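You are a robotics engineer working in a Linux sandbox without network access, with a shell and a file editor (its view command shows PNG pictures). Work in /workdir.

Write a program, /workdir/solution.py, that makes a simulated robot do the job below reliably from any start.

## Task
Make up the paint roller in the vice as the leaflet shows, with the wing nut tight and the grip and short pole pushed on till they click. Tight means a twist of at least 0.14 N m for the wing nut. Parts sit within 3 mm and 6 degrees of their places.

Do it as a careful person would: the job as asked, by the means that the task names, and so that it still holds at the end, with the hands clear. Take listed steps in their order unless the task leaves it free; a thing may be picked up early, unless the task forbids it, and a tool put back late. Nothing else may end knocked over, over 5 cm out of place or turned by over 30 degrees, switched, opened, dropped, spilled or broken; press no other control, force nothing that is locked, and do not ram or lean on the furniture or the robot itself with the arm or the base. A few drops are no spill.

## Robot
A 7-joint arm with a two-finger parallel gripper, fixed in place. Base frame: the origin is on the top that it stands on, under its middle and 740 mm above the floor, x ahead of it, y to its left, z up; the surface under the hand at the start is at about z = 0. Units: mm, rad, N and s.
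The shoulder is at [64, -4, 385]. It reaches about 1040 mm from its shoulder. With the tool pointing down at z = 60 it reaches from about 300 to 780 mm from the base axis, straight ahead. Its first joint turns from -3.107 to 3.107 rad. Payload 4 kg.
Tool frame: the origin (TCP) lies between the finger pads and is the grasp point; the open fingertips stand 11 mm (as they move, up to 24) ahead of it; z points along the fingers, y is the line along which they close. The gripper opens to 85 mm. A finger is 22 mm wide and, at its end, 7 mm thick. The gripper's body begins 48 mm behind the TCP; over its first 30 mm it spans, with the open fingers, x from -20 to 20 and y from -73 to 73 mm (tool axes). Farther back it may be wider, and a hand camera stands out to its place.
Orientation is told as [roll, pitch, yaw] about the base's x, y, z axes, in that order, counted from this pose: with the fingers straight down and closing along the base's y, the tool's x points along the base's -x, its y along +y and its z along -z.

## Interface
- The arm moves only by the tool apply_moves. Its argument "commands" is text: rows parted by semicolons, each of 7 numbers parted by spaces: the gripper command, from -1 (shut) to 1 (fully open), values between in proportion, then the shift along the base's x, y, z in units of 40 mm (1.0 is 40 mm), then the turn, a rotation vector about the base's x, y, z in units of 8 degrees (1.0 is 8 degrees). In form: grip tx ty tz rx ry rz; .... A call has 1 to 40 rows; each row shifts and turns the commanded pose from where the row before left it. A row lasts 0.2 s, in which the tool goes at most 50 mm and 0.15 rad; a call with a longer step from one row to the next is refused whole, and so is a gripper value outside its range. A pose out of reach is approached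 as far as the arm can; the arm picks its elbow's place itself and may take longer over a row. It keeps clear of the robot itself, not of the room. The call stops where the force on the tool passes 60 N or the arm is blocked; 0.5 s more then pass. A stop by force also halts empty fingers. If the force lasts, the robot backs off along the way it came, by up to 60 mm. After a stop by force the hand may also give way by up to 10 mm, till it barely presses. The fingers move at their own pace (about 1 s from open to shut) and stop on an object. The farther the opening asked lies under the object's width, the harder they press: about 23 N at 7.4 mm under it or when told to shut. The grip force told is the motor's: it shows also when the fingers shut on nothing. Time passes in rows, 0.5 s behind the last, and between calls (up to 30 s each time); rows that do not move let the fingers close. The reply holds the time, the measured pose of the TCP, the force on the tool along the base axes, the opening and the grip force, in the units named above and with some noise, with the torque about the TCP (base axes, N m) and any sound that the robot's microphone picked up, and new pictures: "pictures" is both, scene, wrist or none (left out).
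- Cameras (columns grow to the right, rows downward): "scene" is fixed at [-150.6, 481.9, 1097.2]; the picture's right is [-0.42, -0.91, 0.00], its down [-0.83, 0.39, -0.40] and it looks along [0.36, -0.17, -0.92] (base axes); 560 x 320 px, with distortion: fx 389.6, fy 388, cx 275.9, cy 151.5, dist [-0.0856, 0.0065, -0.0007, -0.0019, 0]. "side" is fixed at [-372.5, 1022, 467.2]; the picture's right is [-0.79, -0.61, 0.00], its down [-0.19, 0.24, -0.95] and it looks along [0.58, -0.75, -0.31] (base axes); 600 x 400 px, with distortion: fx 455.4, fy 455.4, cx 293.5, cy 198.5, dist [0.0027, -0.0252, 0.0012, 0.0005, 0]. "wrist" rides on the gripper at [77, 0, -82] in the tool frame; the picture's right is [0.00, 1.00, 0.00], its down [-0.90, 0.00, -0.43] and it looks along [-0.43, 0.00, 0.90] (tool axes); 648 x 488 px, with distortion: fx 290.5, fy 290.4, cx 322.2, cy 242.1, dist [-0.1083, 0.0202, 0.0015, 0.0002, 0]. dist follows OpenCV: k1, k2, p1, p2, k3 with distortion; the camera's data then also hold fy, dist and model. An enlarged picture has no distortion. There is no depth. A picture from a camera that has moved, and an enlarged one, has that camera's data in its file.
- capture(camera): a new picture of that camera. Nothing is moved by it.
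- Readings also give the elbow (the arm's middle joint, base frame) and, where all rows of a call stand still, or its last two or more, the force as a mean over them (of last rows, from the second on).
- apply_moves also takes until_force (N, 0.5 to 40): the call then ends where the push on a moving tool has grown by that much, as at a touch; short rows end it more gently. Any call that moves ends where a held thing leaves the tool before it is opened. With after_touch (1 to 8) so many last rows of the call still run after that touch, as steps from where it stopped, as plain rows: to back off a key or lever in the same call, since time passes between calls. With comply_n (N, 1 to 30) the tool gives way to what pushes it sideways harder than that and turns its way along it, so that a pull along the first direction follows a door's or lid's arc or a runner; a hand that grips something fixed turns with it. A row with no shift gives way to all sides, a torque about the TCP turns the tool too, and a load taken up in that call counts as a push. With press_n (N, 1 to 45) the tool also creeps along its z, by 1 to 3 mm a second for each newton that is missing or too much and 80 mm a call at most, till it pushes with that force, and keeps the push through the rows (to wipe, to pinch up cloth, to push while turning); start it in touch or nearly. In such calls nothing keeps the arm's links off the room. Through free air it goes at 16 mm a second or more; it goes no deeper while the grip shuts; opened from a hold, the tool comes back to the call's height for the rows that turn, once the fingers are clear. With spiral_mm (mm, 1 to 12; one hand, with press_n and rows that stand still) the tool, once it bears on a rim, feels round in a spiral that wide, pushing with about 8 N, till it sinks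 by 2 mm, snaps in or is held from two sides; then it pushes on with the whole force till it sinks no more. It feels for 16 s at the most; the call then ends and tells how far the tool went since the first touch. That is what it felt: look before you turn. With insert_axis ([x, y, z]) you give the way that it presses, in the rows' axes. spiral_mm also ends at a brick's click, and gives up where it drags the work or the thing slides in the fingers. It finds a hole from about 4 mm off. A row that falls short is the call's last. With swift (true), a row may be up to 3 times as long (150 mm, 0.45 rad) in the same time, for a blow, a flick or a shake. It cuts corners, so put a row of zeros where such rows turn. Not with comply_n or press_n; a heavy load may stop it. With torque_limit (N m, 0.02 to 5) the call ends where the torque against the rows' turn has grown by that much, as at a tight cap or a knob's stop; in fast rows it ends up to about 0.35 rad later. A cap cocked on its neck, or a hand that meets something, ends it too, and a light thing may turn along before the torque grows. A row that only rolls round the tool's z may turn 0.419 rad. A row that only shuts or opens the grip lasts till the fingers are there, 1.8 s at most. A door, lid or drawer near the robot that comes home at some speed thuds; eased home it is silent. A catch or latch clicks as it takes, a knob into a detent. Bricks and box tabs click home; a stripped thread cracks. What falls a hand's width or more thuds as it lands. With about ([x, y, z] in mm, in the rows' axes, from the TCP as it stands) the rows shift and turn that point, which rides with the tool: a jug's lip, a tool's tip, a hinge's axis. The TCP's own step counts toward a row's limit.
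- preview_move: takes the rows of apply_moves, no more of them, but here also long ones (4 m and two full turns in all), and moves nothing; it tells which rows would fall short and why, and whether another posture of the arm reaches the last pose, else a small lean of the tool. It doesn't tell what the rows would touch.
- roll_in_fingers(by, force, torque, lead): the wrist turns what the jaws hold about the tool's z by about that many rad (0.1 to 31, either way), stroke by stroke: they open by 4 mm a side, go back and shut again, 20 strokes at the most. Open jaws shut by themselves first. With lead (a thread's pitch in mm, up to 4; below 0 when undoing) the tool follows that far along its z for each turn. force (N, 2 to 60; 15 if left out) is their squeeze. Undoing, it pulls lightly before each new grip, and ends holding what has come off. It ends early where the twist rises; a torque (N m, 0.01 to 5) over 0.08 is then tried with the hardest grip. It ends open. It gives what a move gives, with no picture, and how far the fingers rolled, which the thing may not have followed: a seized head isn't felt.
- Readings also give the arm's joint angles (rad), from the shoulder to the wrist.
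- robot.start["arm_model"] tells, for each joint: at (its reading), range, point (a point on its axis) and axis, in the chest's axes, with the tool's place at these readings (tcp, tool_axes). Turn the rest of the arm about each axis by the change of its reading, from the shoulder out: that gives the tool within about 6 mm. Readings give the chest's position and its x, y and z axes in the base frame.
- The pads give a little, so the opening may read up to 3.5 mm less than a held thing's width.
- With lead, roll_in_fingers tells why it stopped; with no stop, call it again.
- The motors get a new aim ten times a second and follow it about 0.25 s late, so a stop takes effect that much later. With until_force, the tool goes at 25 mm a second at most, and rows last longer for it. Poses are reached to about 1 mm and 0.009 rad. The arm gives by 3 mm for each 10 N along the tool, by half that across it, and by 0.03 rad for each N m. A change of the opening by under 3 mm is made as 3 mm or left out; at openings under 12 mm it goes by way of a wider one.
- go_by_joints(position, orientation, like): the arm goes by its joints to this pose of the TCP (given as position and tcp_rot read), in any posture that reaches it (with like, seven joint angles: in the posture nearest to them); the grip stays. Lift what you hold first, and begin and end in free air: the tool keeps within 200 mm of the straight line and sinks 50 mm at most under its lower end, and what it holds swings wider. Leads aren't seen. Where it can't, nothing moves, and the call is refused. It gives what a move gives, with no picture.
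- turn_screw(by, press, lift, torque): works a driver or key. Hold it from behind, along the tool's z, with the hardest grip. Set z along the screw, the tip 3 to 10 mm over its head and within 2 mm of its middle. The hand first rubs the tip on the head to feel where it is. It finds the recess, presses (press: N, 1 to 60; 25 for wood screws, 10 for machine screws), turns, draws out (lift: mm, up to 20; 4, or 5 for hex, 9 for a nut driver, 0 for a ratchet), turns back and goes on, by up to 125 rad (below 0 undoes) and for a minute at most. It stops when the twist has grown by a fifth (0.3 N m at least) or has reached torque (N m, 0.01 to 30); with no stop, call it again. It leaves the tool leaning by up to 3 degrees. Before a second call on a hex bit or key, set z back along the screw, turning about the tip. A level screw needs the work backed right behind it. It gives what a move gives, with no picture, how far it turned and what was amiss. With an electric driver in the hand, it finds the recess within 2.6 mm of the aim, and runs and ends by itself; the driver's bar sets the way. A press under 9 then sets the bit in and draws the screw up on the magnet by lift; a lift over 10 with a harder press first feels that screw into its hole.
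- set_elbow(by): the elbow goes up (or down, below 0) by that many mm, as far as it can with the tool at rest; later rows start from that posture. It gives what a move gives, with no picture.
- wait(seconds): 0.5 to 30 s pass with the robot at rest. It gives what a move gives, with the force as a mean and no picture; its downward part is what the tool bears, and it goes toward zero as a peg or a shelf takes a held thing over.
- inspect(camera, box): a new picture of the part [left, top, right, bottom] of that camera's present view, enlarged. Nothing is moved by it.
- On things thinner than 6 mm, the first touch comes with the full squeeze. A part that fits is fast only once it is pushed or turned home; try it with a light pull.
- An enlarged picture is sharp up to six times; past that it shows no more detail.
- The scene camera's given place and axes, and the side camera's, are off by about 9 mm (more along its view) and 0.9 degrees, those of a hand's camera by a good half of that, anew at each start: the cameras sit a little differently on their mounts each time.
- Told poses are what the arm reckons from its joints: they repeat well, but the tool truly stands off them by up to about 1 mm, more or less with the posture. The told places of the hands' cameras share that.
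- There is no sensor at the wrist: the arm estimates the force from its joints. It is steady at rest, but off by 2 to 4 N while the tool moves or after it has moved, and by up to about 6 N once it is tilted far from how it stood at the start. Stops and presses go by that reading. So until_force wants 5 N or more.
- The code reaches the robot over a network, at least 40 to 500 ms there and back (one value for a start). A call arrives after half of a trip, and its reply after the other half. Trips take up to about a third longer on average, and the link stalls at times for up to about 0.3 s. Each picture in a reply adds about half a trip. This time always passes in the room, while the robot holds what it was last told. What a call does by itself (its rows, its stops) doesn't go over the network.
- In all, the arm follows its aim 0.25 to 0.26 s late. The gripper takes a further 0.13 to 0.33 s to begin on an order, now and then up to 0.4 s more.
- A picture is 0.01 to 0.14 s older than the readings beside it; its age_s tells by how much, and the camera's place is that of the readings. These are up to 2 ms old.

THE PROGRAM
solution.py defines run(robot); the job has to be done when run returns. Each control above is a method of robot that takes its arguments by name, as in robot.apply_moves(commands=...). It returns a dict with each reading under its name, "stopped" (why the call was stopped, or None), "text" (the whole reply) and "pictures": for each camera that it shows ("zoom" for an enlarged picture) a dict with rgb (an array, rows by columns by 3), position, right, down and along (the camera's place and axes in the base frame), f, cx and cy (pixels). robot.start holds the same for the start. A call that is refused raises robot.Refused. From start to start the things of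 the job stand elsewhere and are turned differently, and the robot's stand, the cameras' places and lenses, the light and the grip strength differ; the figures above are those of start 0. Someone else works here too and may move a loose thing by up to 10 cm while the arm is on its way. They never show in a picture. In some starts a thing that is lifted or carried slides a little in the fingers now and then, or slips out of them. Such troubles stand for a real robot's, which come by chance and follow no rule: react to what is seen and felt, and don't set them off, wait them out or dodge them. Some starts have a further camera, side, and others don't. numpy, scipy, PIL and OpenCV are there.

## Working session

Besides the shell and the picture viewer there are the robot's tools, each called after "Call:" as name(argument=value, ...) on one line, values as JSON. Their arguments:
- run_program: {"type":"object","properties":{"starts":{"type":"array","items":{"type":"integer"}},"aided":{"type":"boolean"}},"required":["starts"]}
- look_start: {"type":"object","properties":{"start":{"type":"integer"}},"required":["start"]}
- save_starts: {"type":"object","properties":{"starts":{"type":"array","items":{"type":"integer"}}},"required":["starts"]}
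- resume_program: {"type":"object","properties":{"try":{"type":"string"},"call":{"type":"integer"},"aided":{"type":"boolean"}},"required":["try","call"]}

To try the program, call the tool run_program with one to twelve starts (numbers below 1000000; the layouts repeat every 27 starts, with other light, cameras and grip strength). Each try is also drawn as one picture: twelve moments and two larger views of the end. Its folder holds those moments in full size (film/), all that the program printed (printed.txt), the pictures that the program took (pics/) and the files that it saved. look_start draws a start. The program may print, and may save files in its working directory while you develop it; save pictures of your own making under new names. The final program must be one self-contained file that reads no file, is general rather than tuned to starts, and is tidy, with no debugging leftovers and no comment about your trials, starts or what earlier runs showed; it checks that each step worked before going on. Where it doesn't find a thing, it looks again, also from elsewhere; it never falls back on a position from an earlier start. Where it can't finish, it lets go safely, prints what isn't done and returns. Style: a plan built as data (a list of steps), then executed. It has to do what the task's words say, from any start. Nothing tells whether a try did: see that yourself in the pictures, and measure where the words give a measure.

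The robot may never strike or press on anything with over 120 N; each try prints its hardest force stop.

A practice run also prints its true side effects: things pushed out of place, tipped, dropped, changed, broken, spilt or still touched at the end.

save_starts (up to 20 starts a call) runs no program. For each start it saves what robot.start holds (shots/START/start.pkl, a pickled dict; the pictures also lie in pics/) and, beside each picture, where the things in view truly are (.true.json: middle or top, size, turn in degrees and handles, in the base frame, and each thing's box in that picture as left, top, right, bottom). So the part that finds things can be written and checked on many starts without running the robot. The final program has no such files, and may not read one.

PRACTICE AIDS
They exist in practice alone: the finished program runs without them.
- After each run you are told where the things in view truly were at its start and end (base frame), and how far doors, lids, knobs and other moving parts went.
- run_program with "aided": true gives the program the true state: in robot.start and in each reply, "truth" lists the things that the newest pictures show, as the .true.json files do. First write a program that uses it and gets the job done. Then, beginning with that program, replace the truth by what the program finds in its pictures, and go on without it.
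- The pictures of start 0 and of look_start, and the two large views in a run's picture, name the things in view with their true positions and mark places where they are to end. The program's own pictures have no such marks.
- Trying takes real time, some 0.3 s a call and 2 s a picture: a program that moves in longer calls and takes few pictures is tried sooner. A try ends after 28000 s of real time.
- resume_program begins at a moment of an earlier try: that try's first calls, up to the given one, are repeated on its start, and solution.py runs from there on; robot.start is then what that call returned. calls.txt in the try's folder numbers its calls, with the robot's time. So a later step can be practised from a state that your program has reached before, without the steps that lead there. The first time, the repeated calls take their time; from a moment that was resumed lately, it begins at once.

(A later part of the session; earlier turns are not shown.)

```bash
cd /workdir; cat src/i_scene.py; cat src/d_things.py
```

```text
# ---------------------------------------------------------------- finding things

LIKELY, SURE = 0.36, 0.5       # shares of a part's edges that pictures must show


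def unknown(height):
    """What may stand anywhere on the top, as long as it has not been seen."""
    return Body((box((-1500, 1500), (-1500, 1500), (0, height)),), frame=np.eye(4))


def blue_spots(views):
    """Places within reach where the views show the blue of the vice, the bluest first."""
    votes, spots = np.zeros((100, 100), np.float32), []
    for view in views:
        red, green = view.tones[..., 1], view.tones[..., 2]
        pixels = np.argwhere((red < -0.1) & (red < 0.7 * green) & (green < 0))[:, ::-1]
        if len(pixels):
            points = view.on_level(pixels, 15)
            points = points[(length(points) < 850) & (STAND.distance(points, 60) > 60)]
            areas = (length(points - view.eye) / view.lens[0, 0]) ** 2
            votes += np.histogram2d(*points.T[:2], 100, [(-1000, 1000)] * 2, weights=areas)[0]
    for _ in range(3):
        cell = np.unravel_index(cv2.GaussianBlur(votes, (0, 0), 2).argmax(), votes.shape)
        near = np.argwhere(votes > 0)
        near = near[length(near - cell) < 4.5]
        if votes[tuple(near.T)].sum() > 800:
            spots.append(vec(*(np.average(near, 0, votes[tuple(near.T)]) * 20 - 990), 15))
        votes[tuple(near.T)] = 0
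    return spots


def best_of(fits):
    return max(fits, key=lambda fitted: fitted[1])


def tilted(body, tilt):
    """A body tilted about its top, and standing as low as before."""
    points = skin(body)[:, :3]
    top = vec(*body.middle[:2], points[:, 2].max())
    move = frame_at(top, turn(tilt)) @ frame_at(-top)
    return body.at(shifted(move @ body.frame, (points[:, 2].min() - out_of(move, points)[:, 2].min()) * UP))


class Scene:
    """Knows where things are; `things` (name: body) is what the arm keeps clear of."""

    def __init__(self, robot):
        self.things = {"unknown": unknown(270)}
        self.arm = Arm(robot, self.things)
        self.eyes = Eyes(self.arm)
        self.bench, self.usual, self.mounted = None, None, []

    def named(self, *names):
        return [self.things[name] for name in names if name in self.things]

    def others(self, *skip):
        """The bodies that may hide something."""
        return self.arm.bodies((*skip, "unknown", "clutter", "room"))

    def set_bench(self, bench):
        self.bench = bench
        self.things.update(vice=VICE.at(bench), wire=WIRE.at(bench), room=ROOM.at(bench))

    def find_vice(self):
        places = blue_spots([View(picture) for picture in self.arm.robot.start["pictures"].values()])
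        places += [450 * heading(bearing(self.arm.measured[:3, 3]) + angle) for angle in (0, 0.6, -0.6)]
        for place in places:
            self.eyes.face(place, 450, 0.1, bearing(-place))
            for spot in blue_spots([self.eyes.picture()]):
                view = self.eyes.zoom(spot[None], 170)
                benches = spun(frame_at(spot * (1, 1, 0)), around(24)) @ frame_at((0, 40, 0))
                body, score = best_of(fit(VICE_AND_WIRE.at(bench), [view], (15, 15, 8, 0, 0, 0.2), (14, 10, 7, 5, 3, 2, 1.5))
                                      for bench in benches)
                note("vice", spot, body.frame[:3, 3], score)
                if score > 0.2:
                    return self.set_bench(shifted(body.frame, -body.frame[2, 3] * UP))
        raise Failed("the vice is not to be seen")

    def look_over(self, count, turned):
        """Pictures of the whole top from above, from all sides."""
        views, yaw = [], bearing(self.bench[:, 0])
        for number, angle in enumerate(around(count) + turned):
            target = out_of(self.bench, vec(20, 10, 0) + heading(angle) * (50, 200, 0))
            self.eyes.face(target, 480 + 50 * (number % 2), 0.25, yaw + 2 * angle, yaw + angle)
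            views.append(self.eyes.picture())
        return views

    def survey(self, attempt):
        """Learn how the camera sits, and where the vice, the leaflet and the loose parts are."""
        views = self.look_over(10, 0.2 * attempt)
        self.eyes.calibrate(views, out_of(self.bench, (0, 50, 0)))
        body, score = best_of(fit(VICE_AND_WIRE.at(bench), views, (10, 10, 2, 0, 0, 0.05), (12, 8, 5, 3, 2, 1))
                              for bench in self.bench @ frame_at(ring(10, 6)))
        note("bench", body.frame[:3, 3], score, self.eyes.mount)
        if score < 0.2:
            raise Failed("the vice does not show where it was seen first")
        self.set_bench(body.frame)
        face, score = best_of(fit(LEAFLET_FACE.at(self.bench @ frame_at((145, along, 0))), views, (15, 15, 0, 0, 0, 0.04),
                                  (20, 14, 10, 6, 4, 2), tint=(0.2, 1.5, 1.5)) for along in range(-260, -70, 20))
        note("leaflet", into(self.bench, face.frame[:3, 3]), score)
        if score < 0.15:
            raise Failed("the leaflet is not to be seen")
        self.things["leaflet"] = LEAFLET.at(face.frame)
        self.take_stock(views)

    def take_stock(self, views):
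        """Find the loose parts, and what else stands about."""
        loose = [part for part in PARTS if part not in self.mounted]
        for part in loose:
            self.things.pop(part.name, None)
        self.things["unknown"] = unknown(160)
        try:
            top = Map(views, self.bench, [STAND, COLUMN, *self.named("vice", "room", "leaflet")], self.usual)
            for part in loose:
                self.find(part, top)
            self.things["clutter"] = top.clutter(self.known())
        finally:
            del self.things["unknown"]
        if not self.usual and all(part.name in self.things for part in loose):
            self.usual = top, self.known()
        names = [hub.name for hub in (LOWER_HUB, UPPER_HUB) if hub in loose]
        hubs = sorted((self.things.pop(name) for name in names if name in self.things), key=lambda hub: -hub.frame[2, 2])
        self.things.update(zip(names[-1:] if hubs and hubs[0].frame[2, 2] < 0 and len(hubs) == 1 else names, hubs))

    def known(self, *skip):
        return [body for name, body in self.things.items() if name not in (*skip, "unknown", "clutter", "room")]

    def find(self, part, top):
        """Look closely at the likeliest places for a part, till one shows it."""
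        guesses, places, best = top.guesses(part, self.known(part.name + " cradles")), [], (None, 0.0)
        while guesses and len(places) < 10:
            match, guess = guesses[0]
            near = [length((other.middle - guess.middle)[:2]) < (100 if part.mark else 22) for _, other in guesses]
            rivals = [other for (alike, other), close in zip(guesses, near) if close and alike > 0.6 * match][:32]
            guesses = [other for other, close in zip(guesses, near) if not close]
            if match > 0.25:
                score = max(fit(rival, top.views, (5, 5, 0, 0, 0, 0.1), (8, 5, 3), top.fixtures)[1] for rival in rivals[:3])
                places.append((match + score - length(guess.middle - self.bench[:3, 3]) / 2500, rivals))
        for rank, (_, rivals) in enumerate(sorted(places, key=lambda place: -place[0])[:6]):
            best = best_of([best, self.examine(part, rivals, thorough=rank == 0)])
            if best[1] > SURE:
                break
        if best[1] > LIKELY:
            self.things[part.name] = best[0]
            if part.cradles and best[0].middle[2] > 24 and abs(best[0].frame[2, 2]) < 0.05:
                self.things.setdefault(part.name + " cradles", cradles_at(part.cradles).at(best[0].frame))

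    def rated(self, views, fits):
        """The best of these fits, and how well the views show it, each by itself."""
        body = best_of(fits)[0]
        return body, np.mean([fit(body, [view], (1, 1, 0, 0, 0, 0.02), (1.5, 1), self.others())[1] for view in views])

    def examine(self, part, rivals, thorough):
        """The rival that fits best in enlarged pictures from two sides, and how well."""
        points, views = np.concatenate([skin(rival)[::4, :3] for rival in rivals[:6]]), []
        middle, axis = points.mean(0), rivals[0].frame[:3, 2]
        side = bearing(np.cross(axis, UP)) if part.cradles else bearing(-middle) + np.pi / 2
        for aside in (0, np.pi):
            try:
                self.eyes.face(middle, 330, 0.3, side + aside, wanted=points[::1 + len(points) // 30])
            except Failed:
                continue
            views.append(self.eyes.zoom(points, 14))
            fits = [fit(rival, views, (6, 6, 0, 0, 0, 0.15), (10, 7, 4, 2.5, 1.5, 1), self.others()) for rival in rivals]
            if best_of(fits)[1] < 0.08 and not thorough:
                break
        if not views:
            return None, 0.0
        body = best_of(fits)[0]
        slides = (0, -7, 7, -14, 14) if part.cradles else (0,)
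        body, score = self.rated(views, (fit(body.at(frame @ frame_at(slide * UP)), views, (4, 4, 0, 0, 0, 0.1),
                                             (6, 4, 2.5, 1.5, 1), self.others())
                                         for slide in slides for frame in part.rolls(body.frame)))
        if len(views) == 2 and score < SURE:
            body, score = best_of([(body, score), self.any_lie(part, body, views)])
        note("examine", part.name, body.middle, body.frame[:3, 2], score, sorted(round(f[1], 2) for f in fits)[::-1][:6])
        show(views, body)
        return body, score

    def any_lie(self, part, rough, views):
        """The best fit near a rough one, of a part that may lie any way, also propped up on something."""
        others, fits = self.others(), [(rough, 0.0)]
        alike = spun(frame_at(), bearing(rough.frame[:, 2]) + np.pi / 2)
        for rest in part.rests:
            lies = [part.body.at(alike @ frame) for rolled in part.rolls(rest)
                    for frame in part.lies(rolled, 2 if part.cradles else 12)]
            for lie, aside in itertools.product(lies, ring(6, 6) + ring(13, 10)[1:] if len(lies) < 3 else [0 * X]):
                start = lie.at(shifted(lie.frame, (rough.middle - lie.middle) * (1, 1, 0) + aside))
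                fits.append(fit(start, views, (6, 6, 0, 0, 0, 0.15), (8, 5, 3, 2, 1.2), others))
        fits.sort(key=lambda fitted: -fitted[1])
        resting = self.rated(views, fits)
        if resting[1] > SURE:
            return resting
        size = np.ptp(skin(rough)[:, :2], axis=0).max()
        starts = [rough] + [body for body, _ in fits[:2]]
        starts += [part.body.at(shifted(rest, rough.middle * (1, 1, 0))) for rest in part.rests if abs(rest[2, 2]) > 0.9]
        starts = [tilted(start, tilt) for start in starts for tilt in ring(min(0.3, 25 / size), 6)]
        propped = self.rated(views, (fit(start, views, (5, 5, 5, 0.2, 0.2, 0.2), (8, 6, 4, 3, 2, 1.2, 1), others)
                                     for start in starts))
        return propped if propped[1] > max(SURE, resting[1] + 0.1) else resting

    def measure_wire(self, attempt):
        """Fix the axle and the shank in close pictures from several sides."""
        views, yaw = [], bearing(self.bench[:, 0])
        tip = out_of(self.bench, [(0, 0, AXLE_TIP - back) for back in (0, 15, 30)])
        shank = out_of(self.bench, [(0, -along, SHANK_HEIGHT) for along in (100, 125, SHANK_TIP)])
        for points, tilt, side in ((tip, 0.7, 1.0), (tip, 0.7, 3.1), (tip, 0.7, 5.2), (shank, 0.6, np.pi), (shank, 0.5, 0)):
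            self.eyes.face(points.mean(0), 170, tilt, yaw + side + 0.4 * attempt, wanted=points, skip=["wire"])
            views.append(self.eyes.zoom(points, 10))
        rods, score = fit(Body((AXLE, SHANK), 1.5, self.bench), views, (2, 2, 1.5, 0.002, 0.002, 0.01), (3, 2, 1, 0.7, 0.5),
                          self.others("wire"))
        note("wire", rods.frame[:3, 3], out_of(rods.frame, (0, 0, AXLE_TIP)), out_of(rods.frame, (0, -SHANK_TIP, 148)), score)
        show(views, rods)
        if score < 0.12:
            raise Failed("the roller's wire does not show where it should be")
        self.set_bench(rods.frame)

    def confirm(self, part):
        """Look from where the hand is whether a part still lies as it was seen; gives the small move from there to here."""
        body = self.things.pop(part.name)
        view = self.eyes.zoom(skin(body)[:, :3], 10)
        found, score = best_of(fit(body.at(frame), [view], (3, 3, 0.3, 0, 0, 0.05), (6, 4, 2.5, 1.5, 1), self.others())
                               for frame in part.rolls(body.frame))
        note("confirm", part.name, found.middle, found.middle - body.middle, found.frame[2, 0], score)
        show([view], found)
        if score < LIKELY or length(found.middle - body.middle) > 8:
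            raise Failed(f"the {part.name} is no longer where it was seen")
        self.things[part.name] = found
        if length(found.middle - body.middle) > 4 or abs(found.frame[2, 0] - body.frame[2, 0]) > 0.1:
            raise Failed(f"the {part.name} lies a little differently now")
        return found.frame @ inverse(body.frame)

    def off_seat(self, part, frame):
        """How far a part at this frame is from its seat: along its rod, and aside."""
        offset = into(self.bench, frame[:3, 3]) - part.seat[:3, 3]
        return offset @ part.out, length(np.cross(offset, part.out))

    def way_off_rod(self, part, frame=None):
        """The shift that takes a part off its rod; None if it is not on it."""
        if frame is None and part.name not in self.things:
            return None
        along, aside = self.off_seat(part, self.things[part.name].frame if frame is None else frame)
        if aside > 18 or not -10 < along < part.run:
            return None
        return self.bench[:3, :3] @ part.out * (part.run + 15 - along)

    def look_at_rod(self, part, attempt):
        """Look for a part on its rod, from another side at each attempt; gives how far it is from its seat."""
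        seat, out = self.bench @ part.seat, self.bench[:3, :3] @ part.out
        offs = (-6, 0, 6, 12) if part.winged else np.arange(0, min(part.run, 45) if attempt else 22, 7)
        points, others = skin(part.body.at(seat))[:, :3], self.others(part.name)
        if part.clicks:
            tilt, side = 0.2 + 0.3 * (attempt % 2), bearing(self.bench[:, 0]) + np.pi * (1 + attempt // 2)
        else:
            tilt, side = 0.9, bearing(-seat[:3, 3]) + 1.0 - 2.0 * attempt
        self.things.setdefault(part.name, part.body.at(seat))
        self.eyes.face(points.mean(0), 160 + 0.6 * np.ptp(points, axis=0).max(), tilt, side,
                       wanted=points[::1 + len(points) // 30], skip=[part.name])
        view = self.eyes.zoom(np.r_[points, points + out * offs[-1] * (attempt > 0)], 16)
        about = shifted(seat, part.body.at(seat).middle - seat[:3, 3])
        starts = [spun(shifted(seat, off * out), angle) for off in offs for angle in around(24)[:12 if part.winged else 1]]
        body, score = best_of(fit(part.body.at(start), [view], (1, 1, 3, 0.01, 0.01, 0.15), (5, 3, 2, 1.2, 1), others,
                                  about) for start in starts)
        if score < SURE and part is SLEEVE:
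            perched = [frame_at(seat[:3, 3] + 18 * out + 5 * way, turn(0.07 * np.cross(out, way))) for way in ring(1, 8)]
            body, score = best_of(fit(part.body.at(start), [view], (3, 3, 3, 0.05, 0.05, 0), (8, 5, 3, 2, 1.2, 1), others)
                                  for start in perched)
        note("seat", part.name, into(seat, body.frame[:3, 3]), body.frame[:3, 2], score)
        show([view], body)
        if score < SURE:
            del self.things[part.name]
            return np.inf
        self.things[part.name] = body
        return self.off_seat(part, body.frame)[0]


# ---------------------------------------------------------------- the things of the job
# The bench's frame stands on the top under the axle; the shank points along its -y.

AXLE_TIP, SHANK_TIP, SHANK_HEIGHT = 250.2, 155.3, 148.0
LEVEL = axes_from(-Y, X)
FLIP = turn(np.pi * X)
AXLE = Turned([(0, 45), (3, 45), (3, 53), (6, 53), (6, 55), (3, 55), (3, AXLE_TIP - 2.4), (2, AXLE_TIP), (0, AXLE_TIP)])
SHANK = Turned([(0, 80), (3, 80), (3, 104.2), (5.4, 106.6), (5.4, 109), (3, 109), (3, SHANK_TIP - 2.4), (2, SHANK_TIP),
                (0, SHANK_TIP)], frame_at((0, 0, SHANK_HEIGHT), LEVEL))
WIRE = Body((AXLE, SHANK, rod((0, -70, 47), (0, -70, 141), 3), rod((0, -62, 39), (0, -8, 39), 3),
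             rod((0, -70, 141), (0, -78, 148), 3)), 3.0)
VICE = Body((box((-49, 49), (-85, 4), (0, 7.5)), box((3, 9), (-59, -19), (38, 48)), box((-9, -3), (-59, -19), (38, 48)),
             box((-27, 27), (-57, -22), (8, 44)), rod((60, -67, 22), (60, -13, 22), 2),
             rod((27, -40, 22), (62, -40, 22), 3.5)), 5.0)
VICE_AND_WIRE = Body(VICE.solids + WIRE.solids, 6.0)
ROOM = Body((box((325, 900), (-1500, 1500), (0, 1500)), box((-1500, 900), (-1500, -710), (0, 1500)),
             box((120, 325), (500, 1000), (0, 280))))
TOP = Body((box((-435, 325), (-710, 1000), (-40, 0)),))
LEAFLET_FACE = Body((Slab([(0, -212), (305, -212), (305, 212), (0, 212)], -2, 0,
                          frame_at((0, 0, 1.5), turn(-1.052 * Y))),), 12.0)
LEAFLET = Body((Slab([(-1, 0), (196, 0), (151, 268)], -213, 213, frame_at(axes=LEVEL)),))


@dataclass(frozen=True)
class Hold:
    """A stretch along a part's axis where the pads can take it."""
    width: float
    start: float
    end: float
    cost: float = 0.0


@dataclass(frozen=True, eq=False)
class Part:
    """A loose part; its axis is its z."""
    name: str
    body: Body
    colours: tuple
    rests: tuple            # the frames in which it can lie, the handiest first
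    holds: tuple
    seat: np.ndarray        # its frame when in place, in the bench's frame
    out: np.ndarray         # the way off its rod, in the bench's frame
    run: float              # how far that way it leaves the rod
    slide: float = 0.0      # how far it may be left to slide home by itself
    clicks: bool = False
    winged: bool = False    # it is held along its x only
    reverse: np.ndarray = None      # a move that maps it onto itself, end for end
    cradles: tuple = ()     # where along it cradles carry it
    mark: Body = None       # the stretch that has those colours, if not all of it

    def lies(self, rest, count):
        """The frames of a rest, turned so many ways about the vertical where that makes a difference."""
        return spun(frame_at(), around(1 if abs(rest[2, 2]) > 0.9 and not self.winged else count)) @ rest

    def rolls(self, frame):
        """This frame, and those into which a winged part on its side can roll from there."""
        others = spun(frame, WING_ROLL * vec(1, -1, 2, -2)) if self.winged and abs(frame[2, 2]) < 0.5 else []
        return [frame] + [other for other in others if abs(other[2, 0]) < 1.3 * WING_ROLL]

    def on_wing(self, frame):
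        """Whether it has rolled so that one wing is down on the top."""
        return self.winged and abs(frame[2, 2]) < 0.3 and abs(frame[2, 0]) > WING_ROLL / 2 and frame[2, 3] < 9


def lying(height, middle, tilt=0.0):
    """The frame of a part on its side, with this place on its axis at this height."""
    return frame_at((0, 0, height), LEVEL @ turn(tilt * X)) @ frame_at((0, 0, -middle))


def cradles_at(places):
    return Body(tuple(box((-23, 23), (-30, 17), (place - 7, place + 7)) for place in places))


def tinted(*tint):
    """A colour: it tells how much tones, relative to those of the wooden top, are like it, from 0 to 1."""
    return lambda tones: np.clip(1.4 * (1 - length(tones[..., 1:] - tint) / length(tint)), 0, 1)


def pale(tones):
    """How much tones are like the fleece: lighter and less red than the wood, but not grey."""
    light, red, yellow = np.moveaxis(tones, -1, 0)
    return np.clip([8 * light, -35 * red, 1.5 + 15 * (yellow - red)], 0, 1).prod(0)


def bored(tones):
    """How much the cells of a map are like the sleeve's end: a dark bore in a light rim."""
    light = cv2.blur(tones[..., 0], (2, 2))
    rim, bore = ([np.roll(light, shift[:2].round().astype(int), (0, 1)) for shift in ring(cells, 12)[1:]]
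                 for cells in (11.5, 6))
    middles = np.clip(4 * np.subtract(rim, bore).min(0) - 1.2, 0, 1.5)
    return cv2.dilate(middles, cv2.getStructuringElement(cv2.MORPH_ELLIPSE, (25, 25)))


GREY, STEEL = tinted(-0.13, -0.25), tinted(-0.05, -0.16)
RED, YELLOW = tinted(0.8, -0.15), tinted(0.09, 0.39)
WING = [(7, 2.7), (12.9, 5.1), (18, 13.1), (16.9, 21.1), (12.1, 22), (7, 14.3)]
WING_ROLL = 0.31

SPACER = Part(
    "spacer", Body((Turned([(3.45, 1), (4.5, 0), (10.12, 0), (10.12, 10.1), (4.5, 10.1), (3.45, 9.1)]),), 1.5),
    colours=(GREY,), rests=(frame_at(), lying(10, 5)), holds=(Hold(20, 0, 10),),
    seat=frame_at((0, 0, 55)), out=UP, run=AXLE_TIP - 55, slide=170, reverse=frame_at((0, 0, 10), FLIP))
LOWER_HUB = Part(
    "lower hub", Body((Turned([(3.4, 1), (5, 0), (23, 0), (23, 8), (18.75, 8), (18.75, 21.75), (16.6, 28), (5, 28),
                               (3.4, 27)]),), 3.0),
    colours=(RED,), rests=(frame_at(), lying(20, 14, 0.32), frame_at((0, 0, 28), FLIP)),
    holds=(Hold(37.5, 9, 22), Hold(46, 0, 8, 0.5)),
    seat=frame_at((0, 0, 65)), out=UP, run=AXLE_TIP - 65, slide=150)
SLEEVE = Part(
    "sleeve", Body((Turned([(19, 0), (20.85, 0), (20.85, 150), (19, 150)]),
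                    Turned([(20.85, 0), (25.25, 0), (27.25, 3.5), (27.25, 146.5), (25.25, 150), (20.85, 150)])),
                   4.0, crisp=0.75),
    colours=(pale, bored), rests=(frame_at(), lying(27, 75)), holds=(Hold(54, 120, 148), Hold(54, 85, 115, 0.5)),
    seat=frame_at((0, 0, 73)), out=UP, run=AXLE_TIP - 73, reverse=frame_at((0, 0, 150), FLIP))
UPPER_HUB = replace(
    LOWER_HUB, name="upper hub", rests=LOWER_HUB.rests[::-1], holds=(Hold(46, 0, 8), Hold(37.5, 9, 22, 0.5)),
    seat=frame_at((0, 0, 231), FLIP), run=AXLE_TIP - 203, slide=0)
NUT = Part(
    "wing nut", Body((Turned([(3, 0.9), (3.9, 0), (6.95, 0), (6.95, 16.1), (3.9, 16.1), (3, 15.2)]),
                      Slab(WING, -1.5, 1.5, frame_at(axes=LEVEL)),
                      Slab(vec(-1, 1) * WING, -1.5, 1.5, frame_at(axes=LEVEL))), 1.2),
    colours=(GREY, STEEL), rests=(frame_at(), lying(7, 11), frame_at((0, 0, 22), FLIP)), holds=(Hold(36, 10.2, 16.2),),
    seat=frame_at((0, 0, 238)), out=UP, run=AXLE_TIP - 238, winged=True)
GRIP = Part(
    "grip", Body((Turned([(4, 0), (9, 0), (12.1, 6), (13.2, 14), (14, 22), (12.9, 30), (11.7, 38), (12.9, 50), (14, 62),
                          (14.6, 80), (14.4, 95), (15.2, 108), (15.9, 122), (15.7, 125), (9, 125), (9, 92), (4, 92)]),), 3.0),
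    colours=(GREY,), rests=(lying(14.5, 62, -0.025), lying(30, 62)),
    holds=(Hold(29, 40, 62), Hold(29, 56, 78, 0.3), Hold(29, 80, 102, 2), Hold(28, 12, 32, 3), Hold(31, 104, 124, 3)),
    seat=frame_at((0, -109, SHANK_HEIGHT), LEVEL), out=-Y, run=SHANK_TIP - 109, clicks=True, cradles=(22, 100))
POLE = Part(
    "pole", Body((Turned([(0, 0), (6.5, 0), (8.5, 5), (8.5, 35), (13, 35), (13, 58), (10.2, 65), (9.8, 65), (9.8, 129.2),
                          (12.5, 129.2), (14.3, 133), (14.3, 158.2), (12.4, 162.5), (12.15, 162.5), (12.15, 281.5),
                          (12.3, 281.5), (13.3, 285), (13.5, 350), (10.4, 360), (0, 360)]),), 4.0, crisp=0.85),
    colours=(YELLOW,), mark=Body((rod((0, 0, 163), (0, 0, 282), 12.3),), 4.0), rests=(lying(13.8, 180), lying(30, 180)),
    holds=(Hold(24.6, 169, 191), Hold(24.6, 195, 217, 2), Hold(28, 136, 156, 3), Hold(24.6, 225, 247, 5)),
    seat=frame_at((0, -198.5, SHANK_HEIGHT), LEVEL), out=-Y, run=35.5, clicks=True, cradles=(98, 252))
PARTS = (SLEEVE, POLE, GRIP, LOWER_HUB, UPPER_HUB, SPACER, NUT)
```

```bash
cd /workdir; cat src/j_grasp.py; cat src/e_sight.py; cat src/h_eyes.py
```

```text
# ---------------------------------------------------------------- planning how to hold and to mount a part

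CLEAR = 1.2
WIDER, BARELY_WIDER = 12.0, 5.0       # how much the fingers open beyond the width of a part
LEAD_IN = 20.0


@dataclass(frozen=True, eq=False)
class Grasp:
    """The tool's frame in the part's frame, and the part's width between the pads."""
    tool: np.ndarray
    width: float
    cost: float


def grasps(hold, axes, bodies):
    """Places for the pads on a hold, with the tool at these axes and clear of the bodies; best first."""
    tip, balls = fingertip(hold.width), hand_balls(hold.width + 3)
    across, depth = np.array(list(itertools.product((0, 2, -2, 4, -4, 6, -6, 8, -8), (2, 3, 4, 5, 6, 8, 10, 13, 16)))).T
    middles = np.stack([across, 0 * depth, tip - depth], 1)
    line = middles[:, None] + np.linspace(-0.5, 0.5, 25)[:, None] * (hold.end - hold.start) * axes[2]
    inside = np.minimum(11 - np.abs(line[..., 0]), 18.5 - np.abs(line[..., 2] - tip + 18.5))
    covered = np.clip(inside / 2.5, 0, 1).mean(1) * (hold.end - hold.start)
    costs = hold.cost + 8 / np.maximum(covered, 0.1) + 0.03 * np.abs(across) + 0.02 * np.abs(depth - 13)
    tools = frame_at((hold.start + hold.end) / 2 * UP - middles @ axes.T, axes)
    good = (covered > 2.5) & (gaps(out_of(tools, balls[:, :3]), balls[:, 3], bodies) > 0.85)
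    return [Grasp(tools[k], hold.width, costs[k]) for k in np.argsort(costs) if good[k]]


def tilt_cost(tools):
    """Tools that point down and close level are liked best."""
    return 2 * (1 + tools[..., 2, 2]) + 4 * tools[..., 2, 1] ** 2


def setting_down(part, grasp):
    """The rests in which a part held so can be put down, the handiest first: (its rank, the tool's frame)."""
    ends = [np.eye(4)] + ([] if part.reverse is None else [part.reverse])
    for rank, rest in enumerate(part.rests[:1] if part.cradles else part.rests):
        tools = np.concatenate([spun(rest @ end, around(2)) @ grasp.tool for end in ends])
        tool = tools[tilt_cost(tools).argmin()]
        short = max(CLEAR - lowest(tool[None], hand_balls(grasp.width))[0], 0)
        if tool[2, 2] < -0.45 and short < (12 if part.winged else CLEAR):
            yield rank, shifted(tool, short * UP)


def tight_cost(room):
    return 0.08 * np.maximum(5 - room, 0) ** 2


class Planner:
    """Finds routes for the hand; `tried` holds the tool's frames at which taking a part has just failed."""

    def __init__(self, scene):
        self.scene, self.arm, self.tried = scene, scene.arm, []

    def room_along(self, starts, ends, balls, skip=()):
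        """The gaps round balls on the tool, step by step, along straight ways of about one length."""
        count = 2 + int(length(ends[0, :3, 3] - starts[0, :3, 3]) / 8)
        frames = np.linspace(starts, ends, count, axis=1).reshape(-1, 4, 4)
        return self.arm.hand_gap(frames, balls, skip).reshape(-1, count)

    def holdings(self, part):
        """The grasps that the top leaves free: (least cost, grasp, the tool's frames for it).

        A part that lies on a wing is taken with the fingers level, and low down. The pole is best taken so that the
        camera sees its far end, past the gripper's body."""
        lying_at, seat = self.scene.things[part.name].frame, inverse(self.scene.bench @ part.seat)
        near = [part.body.at(np.eye(4))] + [body.at(seat @ body.frame)
                                            for body in self.scene.named(*(other.name for other in self.scene.mounted))]
        frames = [lying_at] + ([] if part.reverse is None else [lying_at @ part.reverse])
        if part.on_wing(lying_at):
            axis = lying_at[:3, 2]
            frames = [frame_at(lying_at[:3, 3] + 2 * (axis - UP), axes_from(axis, np.cross(UP, axis)))]
        frames = np.concatenate([spun(frame, around(2 if part.winged else 36)) for frame in frames])
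        for hold, lean in itertools.product(part.holds, around(36)):
            axes, balls = turn(np.pi / 2 * UP) @ turn(lean * Y) @ TOOL_DOWN, hand_balls(hold.width)
            rises, blind = frames[:, 2, :3] @ axes, part is POLE and axes[2, 0] * axes[2, 2] > -0.3
            left = frames[(rises[:, 2] < -0.45) & (np.abs(rises[:, 1]) < 0.55)]
            for grasp in (grasps(hold, axes, near) or grasps(hold, axes, near[:1])) if len(left) else []:
                tools = left @ grasp.tool
                free = lowest(tools, balls) > CLEAR
                if free.any():
                    tool = inverse(lying_at) @ tools[free][0] if part.winged else grasp.tool
                    grasp = replace(grasp, tool=tool, cost=grasp.cost + blind)
                    yield grasp.cost + tilt_cost(tools[free]).min(), grasp, tools[free]
                left = left[~free]

    def reaching(self, part, grasp, tools, costs=0.0, wider=WIDER):
        """The best route to take a part at one of these frames of the tool: above, near, there, raised, away.

        Between above and near it may step aside, round what hangs over the part."""
        hand, load = hand_balls(grasp.width + wider), skin(part.body.at(inverse(grasp.tool)))
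        rises = (out_of(tools, load[:, :3])[..., 2].max(1) - lowest(tools, hand) + 4)[:, None]
        sides, off_rod = tools[:, :3, 1], self.scene.way_off_rod(part)
        nears, raised = shifted(tools, rises * unit(UP - sides * sides[:, 2:])), shifted(tools, rises * UP)
        room, costs = self.room_along(nears, tools, hand).min(1), costs + grasp.cost + tilt_cost(tools)
        for tried in self.tried:
            change = inverse(tried) @ tools
            costs += 1.5 * ((length(change[:, :3, 3]) < 12) & (np.abs(change[:, 1, 1]) * change[:, 2, 2] > 0.95))
        options, left = [], np.flatnonzero(room > 0)
        for aside in ring(30, 8):
            if not len(left):
                break
            aboves = shifted(nears[left], 35 * UP + aside)
            upper = self.room_along(aboves, nears[left], hand).min(1)
            if aside.any():
                upper = np.minimum(upper, self.room_along(aboves, raised[left], load, [part.name]).min(1) - 2)
            leaving = [raised[left], aboves] if off_rod is None else [shifted(tools[left], off_rod)] * 2
            ways = np.stack([aboves, nears[left], tools[left], *leaving], 1)
            dearer = tight_cost(np.minimum(room[left], upper)) + 0.3 * aside.any()
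            options += zip((costs[left] + dearer)[upper > 0], ways[upper > 0])
            left = left[upper < np.minimum(room[left], 4)]
        return self.arm.choose(options)

    def mounting(self, part, grasp):
        """The best route that brings a held part onto its rod: before the rod, home or as near as can be, away."""
        out, lead = self.scene.bench[:3, :3] @ part.out, part.run + LEAD_IN
        homes = spun(self.scene.bench @ part.seat, around(24)) @ grasp.tool
        starts, hand, needed = shifted(homes, lead * out), hand_balls(grasp.width + WIDER), 4.0 if part.slide else 0.0
        room = np.minimum.accumulate(self.room_along(starts, homes, hand), 1)
        reached = (room > needed).sum(1) - 1
        short = lead * (1 - reached / (room.shape[1] - 1))
        ends = shifted(homes, short[:, None] * out)
        ways = np.stack([starts, ends, shifted(ends, -80 * ends[:, :3, 2])], 1)
        least = np.minimum(room[np.arange(len(room)), reached], self.room_along(ends, ways[:, 2], hand).min(1))
        costs = tilt_cost(homes) + tight_cost(least) + 0.05 * short
        good = (least > needed) & (short <= part.slide)
        return self.arm.choose(zip(costs[good], ways[good]))

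    def fetching(self, part, wider):
        """The best grasp for taking a part and mounting it, and the route to take it by; None if there is none.

        With a grasp that does not do for mounting, the part is to be put down and taken anew."""
        best, least = None, np.inf
        for floor, grasp, tools in sorted(self.holdings(part), key=lambda holding: holding[0]):
            seated = 0.7 + tilt_cost(spun(self.scene.bench @ part.seat, around(24)) @ grasp.tool).min()
            taking = floor + seated + 0.7 < least and self.reaching(part, grasp, tools, wider=wider)
            if taking and taking.cost + seated < least:
                mounting = self.mounting(part, grasp)
                cost = taking.cost + (mounting.cost if mounting else 12 + 5 * next(setting_down(part, grasp), (3,))[0])
                if cost < least:
                    best, least = (grasp, taking), cost
        return best

    def ways_clear(self, part):
        """Level shifts of a part that nothing is in the way of, and after which the fingers fit better: (cost, shift)."""
        body, others = self.scene.things[part.name], self.arm.bodies([part.name])
        points, strokes = skin(body)[:, :3], np.arange(0, 130, 10)[:, None]
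        holdings = sorted(self.holdings(part), key=lambda holding: holding[0])[:12:2]
        for angle in bearing(body.frame[:, 2]) + around(4 if np.ptp(points[:, :2], axis=0).max() > 85 else 16):
            shifts, fits = strokes * heading(angle), []
            room = gaps(points + shifts[:, None], 0 * points[:, 0], others)
            shifts = shifts[np.minimum.accumulate(room) > min(room[0] - 3, 2)]
            for _, grasp, tools in holdings:
                there = shifted(tools[::1 + len(tools) // 16, None], shifts)
                hand = hand_balls(grasp.width + WIDER)
                fits.extend(gaps(out_of(there.reshape(-1, 4, 4), hand[:, :3]), hand[:, 3], others).reshape(there.shape[:2]))
            costs = length(shifts) / 30 - (np.clip(fits, -15, 15).max(0) + np.clip(fits, -15, 15).mean(0)) / 4
            better = np.flatnonzero(costs[:costs.argmin() + 1] < costs[0] - 0.2)[::-3]
            yield from zip(costs[better], shifts[better])

    def pushing(self, part):
        """The best route to move a part into the open with the shut fingers: above, at it, beyond, away.

        They push it from behind, or roll it from on top."""
        body, hand, best = self.scene.things[part.name], hand_balls(0), None
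        heights = skin(body)[:, 2]
        for cost, shift in sorted(self.ways_clear(part), key=lambda clear: clear[0]):
            if best and best.cost < cost + 4:
                break
            way, angle, options = unit(shift), bearing(shift), []
            rolls = not part.winged and length(np.cross(body.frame[:3, 2], np.cross(way, UP))) < 0.35
            for aside, lean, yaw in itertools.product((0, 5, -5), ring(0.35, 4) + ring(0.8, 8)[1:], angle + around(4)):
                axes = turn(turn(angle * UP) @ lean) @ turn(yaw * UP) @ TOOL_DOWN
                level = frame_at(body.middle * (1, 1, 0) + aside * np.cross(UP, way) - fingertip(0) * axes[:, 2], axes)
                level = shifted(level, (heights.min() + 3.5 - lowest(level[None], hand)[0]) * UP)
                edgewise = abs(axes[:, 0] @ way)
                nearings = [(shifted(level, np.arange(-240, 0, 3)[:, None] * way), 5, shift + 4 * way, edgewise)]
                if rolls and edgewise > 0.99:
                    nearings.append((shifted(level, np.arange(70, 0, -1)[:, None] * UP - 8 * way), 0.5, 34 * way, 1.5))
                for nearing, gap, stroke, dearer in nearings:
                    at = nearing[np.argmax(gaps(out_of(nearing, hand[:, :3]), hand[:, 3], [body]) < gap)]
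                    route = shifted(at, np.array([-70 * axes[:, 2], 0 * X, stroke, stroke - 70 * axes[:, 2]]))
                    least = self.room_along(route[:-1], route[1:], hand, [part.name]).min()
                    if least > 1:
                        options.append((cost + dearer + tight_cost(least) + tilt_cost(level) + 0.2 * abs(aside), route))
            found = self.arm.choose(options)
            best = found if found and (not best or found.cost < best.cost) else best
        return best

    def putting_down(self, part, grasp, was):
        """A route to put a held part down: back in its cradles, or on a free spot, turned another way each time."""
        if part.name + " cradles" in self.scene.things and was[2, 3] > 24 and self.scene.way_off_rod(part, was) is None:
            return self.reaching(part, grasp, was[None] @ grasp.tool)
        grid = [(x, y, 0) for x in range(-260, 120, 30) for y in range(-300, 260, 30)]
        spots = out_of(self.scene.bench, grid) * (1, 1, 0)
        room = np.min([body.distance(spots + 12 * UP, 200) for body in self.arm.bodies()] + [np.full(len(spots), 200)], 0)
        costs = np.abs(length(spots) - 520) / 150 - room / 25
        best = np.argsort(costs)[:4]
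        places = frame_at(spots[best, None], turn(np.outer(around(12), UP))).reshape(-1, 4, 4)
        for _, tool in setting_down(part, grasp):
            route = self.reaching(part, grasp, places @ tool, np.repeat(costs[best], 12) + 2 * self.arm.chance.random(48))
            if route:
                return route
        return self.reaching(part, grasp, was[None] @ grasp.tool)


# ---------------------------------------------------------------- pictures

class View:
    """A picture with its camera. mount: the camera's shift and turn from its told place, in its own axes."""

    def __init__(self, picture, mount=np.zeros(6), hand=np.zeros((0, 4))):
        self.rgb, self.hand = np.ascontiguousarray(picture["rgb"], np.uint8), hand
        axes = np.array([picture["right"], picture["down"], picture["along"]], float).T
        self.told = frame_at(picture["position"], Rotation.from_matrix(axes).as_matrix())
        self.lens = np.array([[picture["f"], 0, picture["cx"] - 0.5],
                              [0, picture.get("fy", picture["f"]), picture["cy"] - 0.5], [0, 0, 1]], float)
        self.dist = np.array(picture.get("dist", [0] * 5), float)
        self.remount(mount)
        red, green, blue = cv2.split(np.log(cv2.GaussianBlur(self.rgb.astype(np.float32), (0, 0), 0.7) + 12))
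        self.tones = cv2.merge([(red + green + blue) / 3, red - green, green - blue])

    def remount(self, mount):
        self.frame = self.told @ frame_at(mount[:3], turn(mount[3:]))
        self.eye = self.frame[:3, 3]

    def project(self, points):
        """Pixels of points; far outside the picture for what the camera does not face."""
        local = into(self.frame, points)
        x, y = (local[..., k] / np.maximum(local[..., 2], 1e-3) for k in (0, 1))
        k1, k2, p1, p2, k3 = self.dist
        r2 = np.minimum(x * x + y * y, 4)
        gain = 1 + r2 * (k1 + r2 * (k2 + r2 * k3))
        bent = np.stack([x * gain + 2 * p1 * x * y + p2 * (r2 + 2 * x * x),
                         y * gain + 2 * p2 * x * y + p1 * (r2 + 2 * y * y)], -1)
        return np.where(r2[..., None] < 4, bent * np.diag(self.lens)[:2] + self.lens[:2, 2], -1e4)

    def rays(self, pixels):
        pixels = np.asarray(pixels, float)
        flat = cv2.undistortPointsIter(pixels.reshape(-1, 1, 2), self.lens, self.dist, None, None, (3, 20, 1e-5))
        return unit(np.insert(flat.reshape(pixels.shape), 2, 1, -1) @ self.frame[:3, :3].T)

    def on_level(self, pixels, height):
        rays = self.rays(pixels)
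        return self.eye + rays * (height - self.eye[2]) / np.minimum(rays[..., 2:], -1e-3)

    def past_hand(self, rays):
        """Which rays (n x 3) miss the hand."""
        centres = self.hand[:, :3] - self.eye
        reach = rays @ centres.T
        return ~((reach > 0) & (length(centres) ** 2 - reach ** 2 < self.hand[:, 3] ** 2)).any(1)

    def shows(self, points, bodies, caution=0.0):
        """Which points (n x 3) are in the picture, with neither the hand nor a body before them."""
        pixels = self.project(points)
        shown = ((pixels > 2) & (pixels < vec(*self.rgb.shape[1::-1]) - 3)).all(1)
        shown &= self.past_hand(unit(points - self.eye))
        shown[shown] = ~hidden(self.eye, points[shown], bodies, caution)
        return shown

    def sample(self, image, pixels):
        pixels = pixels.astype(np.float32)
        return cv2.remap(image, pixels[..., 0], pixels[..., 1], cv2.INTER_LINEAR, borderMode=cv2.BORDER_REPLICATE)


def nearest_edges(view, points, directions, reach, tint):
    """Look across model edges for edges in the picture.

    Gives the way across each (in space), how far off the picture's edge lies that way, how clear it is, and how far
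    off counts as near."""
    across = unit(np.cross(directions, points - view.eye))
    pixels = view.project(points)
    per_mm, along = view.project(points + across) - pixels, view.project(points + directions) - pixels
    pixel = 1 / np.median(length(per_mm))
    reach = max(reach, 2 * pixel)
    step = max(reach / 16, 0.6 * pixel)
    offsets = np.arange(-int(reach / step) - 2, int(reach / step) + 3) * step
    line = pixels[:, None] + offsets[:, None] * per_mm[:, None]
    tones = sum(view.sample(view.tones, line + k * step * along[:, None]) for k in (-2, 0, 2)) / 3
    change = length((tones[:, 2:] - tones[:, :-2]) * tint)
    before, here, after = change[:, :-2], change[:, 1:-1], change[:, 2:]
    clear = here ** 2 / (here ** 2 + 0.035 ** 2) * ((here >= before) & (here > after))
    best = (np.arange(len(points)),
            np.argmax(clear * here ** 0.3 * np.exp(-2 * (offsets[2:-2] / reach) ** 2), 1))
    fine = 0.5 * (before - after)[best] / np.minimum((before + after - 2 * here)[best], -1e-6)
    return across, offsets[2:-2][best[1]] + step * np.clip(fine, -1, 1), clear[best], reach / 3


def edges_found(gaps, clear, tolerance):
    return np.sum(clear * np.exp(-0.5 * (gaps / tolerance) ** 2))


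def fit(body, views, loose, reaches, others=(), about=None, tint=(0.5, 1.5, 1.5)):
    """Move a body till its edges lie on those of the pictures; gives it and the share of edges found beyond chance.

    loose: how far it may well be shifted along, and turned about, the axes of the frame `about` (if left out: the
    base's axes through its middle). reaches: how far to look, round by round."""
    about = frame_at(body.middle) if about is None else about
    start, loose, moved = inverse(about) @ body.frame, vec(*loose), np.zeros(6)
    axes, pivot = about[:3, :3], about[:3, 3]
    for reach in reaches:
        rows, gaps, weights, scales, chance = [], [], [], [], 0.0
        for view in views:
            points, directions = body.edges(view.eye)
            shown = view.shows(points, [body, *others])
            points, directions = points[shown], directions[shown]
            if len(points) > 5:
                across, gap, clear, scale = nearest_edges(view, points, directions, reach, tint)
                rows.append(np.c_[across @ axes, np.cross(points - pivot, across) @ axes] * loose)
                gaps.append(gap), weights.append(clear), scales.append(0 * gap + scale)
                for beside in (-5, -2.5, 2.5, 5) if reach == reaches[-1] else ():
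                    astray = points + beside * reach * across
                    chance += edges_found(*nearest_edges(view, astray, directions, reach, tint)[1:]) / 4
        if not rows:
            return body, 0.0
        rows, gaps, weights, scales = map(np.concatenate, (rows, gaps, weights, scales))
        change = np.zeros(6)
        for _ in range(5):
            trust = weights / (scales ** 2 + (gaps - rows @ change) ** 2) * 100 / max(len(gaps), 100)
            change = np.linalg.solve((rows.T * trust) @ rows + np.eye(6), (rows.T * trust) @ gaps - moved)
        moved = moved + change
        shift, twist = (moved * loose).reshape(2, 3)
        body = body.at(about @ frame_at(shift, turn(twist)) @ start)
    found = edges_found(gaps - rows @ change, weights, scales)
    return body, float((found - chance) / (max(len(gaps), 60) - chance) / body.crisp)


# ---------------------------------------------------------------- looking with the hand's camera

SIGHT = turn(0.14 * Y)
PAD = [(-10.75, -27), (10.75, -27), (10.75, 6.75), (7.5, 10), (-7.5, 10), (-10.75, 6.75)]
OPEN_PADS = Body(tuple(Slab(PAD, *sorted((side * inner, side * outer)), frame_at(axes=LEVEL))
                       for side in (1, -1) for inner, outer in ((42.5, 43.87), (43.87, 49.24))), 1.5)
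PADS_SEEM_OFF = vec(0, -0.72, -0.77)       # along the camera's axes


class Eyes:
    """Takes the hand's camera to where it sees a place, and takes pictures."""

    def __init__(self, arm):
        self.arm, self.mount = arm, np.zeros(6)
        self.first = arm.robot.start["pictures"]["wrist"]
        self.places = [inverse(arm.measured) @ View(self.first).told]

    @property
    def camera(self):
        """The camera's told place in the tool's frame."""
        mean = np.mean(self.places, 0)
        return frame_at(mean[:3, 3], Rotation.from_matrix(mean[:3, :3]).as_matrix())

    def tool_at(self, view):
        return view.told @ inverse(self.camera)

    def view(self, picture):
        balls = hand_balls(self.arm.width)
        balls = balls[balls[:, 2] > -80]
        view = View(picture, self.mount, np.c_[out_of(self.arm.measured, balls[:, :3]), balls[:, 3] + 1])
        self.places.append(inverse(self.arm.measured) @ view.told)
        return view

    def picture(self):
        return self.view(self.arm.robot.capture(camera="wrist")["pictures"]["wrist"])

    def pretend(self, rgb):
        """A view of these pixels from where the camera is now."""
        right, down, along, position = (self.arm.measured @ self.camera)[:3].T
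        return View(dict(self.first, rgb=rgb, position=position, right=right, down=down, along=along), self.mount)

    def zoom(self, points, margin=6.0):
        """An enlarged picture of these points and the margin round them."""
        view = self.pretend(self.first["rgb"])
        size = vec(*view.rgb.shape[1::-1])
        pixels = np.clip(view.project(points), 0, size)
        low, high = pixels.min(0), pixels.max(0)
        border = margin * view.lens[0, 0] / length(points - view.eye).min()
        half = size / 2 * np.clip(((high - low + 2 * border) / size).max(), 1 / 6, 1)
        middle = np.clip((low + high) / 2, half, size - half)
        corners = np.r_[middle - half, middle + half].round().astype(int).tolist()
        return self.view(self.arm.robot.inspect(camera="wrist", box=corners)["pictures"]["zoom"])

    def calibrate(self, views, middle):
        """Find how the camera sits: from the marks in the top for what is far, from the open pads for what is near."""
        self.mount = calibrate(views, middle, [STAND, COLUMN])
        view, tool = self.pretend(np.mean([view.rgb for view in views], 0)), self.arm.measured
        pads, score = fit(OPEN_PADS.at(tool), [view], (3, 3, 3, 0, 0, 0), (4, 2, 1, 0.7))
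        if score > 0.5:
            near, far = into(view.frame, tool[:3, 3])[2], np.mean([length(other.eye - middle) for other in views])
            miss = (pads.frame - tool)[:3, 3] @ view.frame[:3, :3] - PADS_SEEM_OFF
            miss[:2] *= far / (far - near)
            self.mount += np.r_[-miss, np.cross(UP, miss) / far]
        for view in views:
            view.remount(self.mount)

    def face(self, target, distance, tilt, side, azimuth=None, wanted=None, skip=()):
        """Look at the target from about this distance, tilt off the vertical and side; azimuth: the tool's own turn.

        wanted: points that no body but those in skip should hide."""
        arm, camera, options = self.arm, self.camera[:3, 3], []
        azimuths = around(8) + side if azimuth is None else azimuth + vec(0, 0.3, -0.3, 0.8, -0.8, np.pi)
        for farther, steeper, aside in itertools.product((0, 60, 140), (0, -0.25, 0.25), around(8)):
            toward = -UP * np.cos(tilt + steeper) - heading(side + aside) * np.sin(tilt + steeper)
            eye = target - toward * (distance + farther)
            cost = farther / 80 + 4 * abs(steeper) + 3 * abs(wrap(aside)) * np.sin(tilt)
            if wanted is not None:
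                cost += 10 * hidden(eye, wanted, arm.bodies((*skip, "unknown", "clutter")), 0.13).mean()
            for angle in azimuths:
                axes = axes_from(toward, heading(angle)) @ SIGHT
                turned = 1 + axes[2, 2] if azimuth is None else 2 * abs(wrap(angle - azimuth))
                options.append((cost + turned, [frame_at(eye - axes @ camera, axes)]))
        options.sort(key=lambda option: option[0])
        for first in range(0, len(options), 48):
            batch = options[first:first + 48]
            room = arm.hand_gap(np.array([way[0] for _, way in batch]), arm.balls())
            found = arm.choose([option for option, gap in zip(batch, room) if gap > 20], 0.6)
            if found:
                arm.travel(found)
                return arm.rows([], 2)
        raise Failed("there is no place to look from")
```

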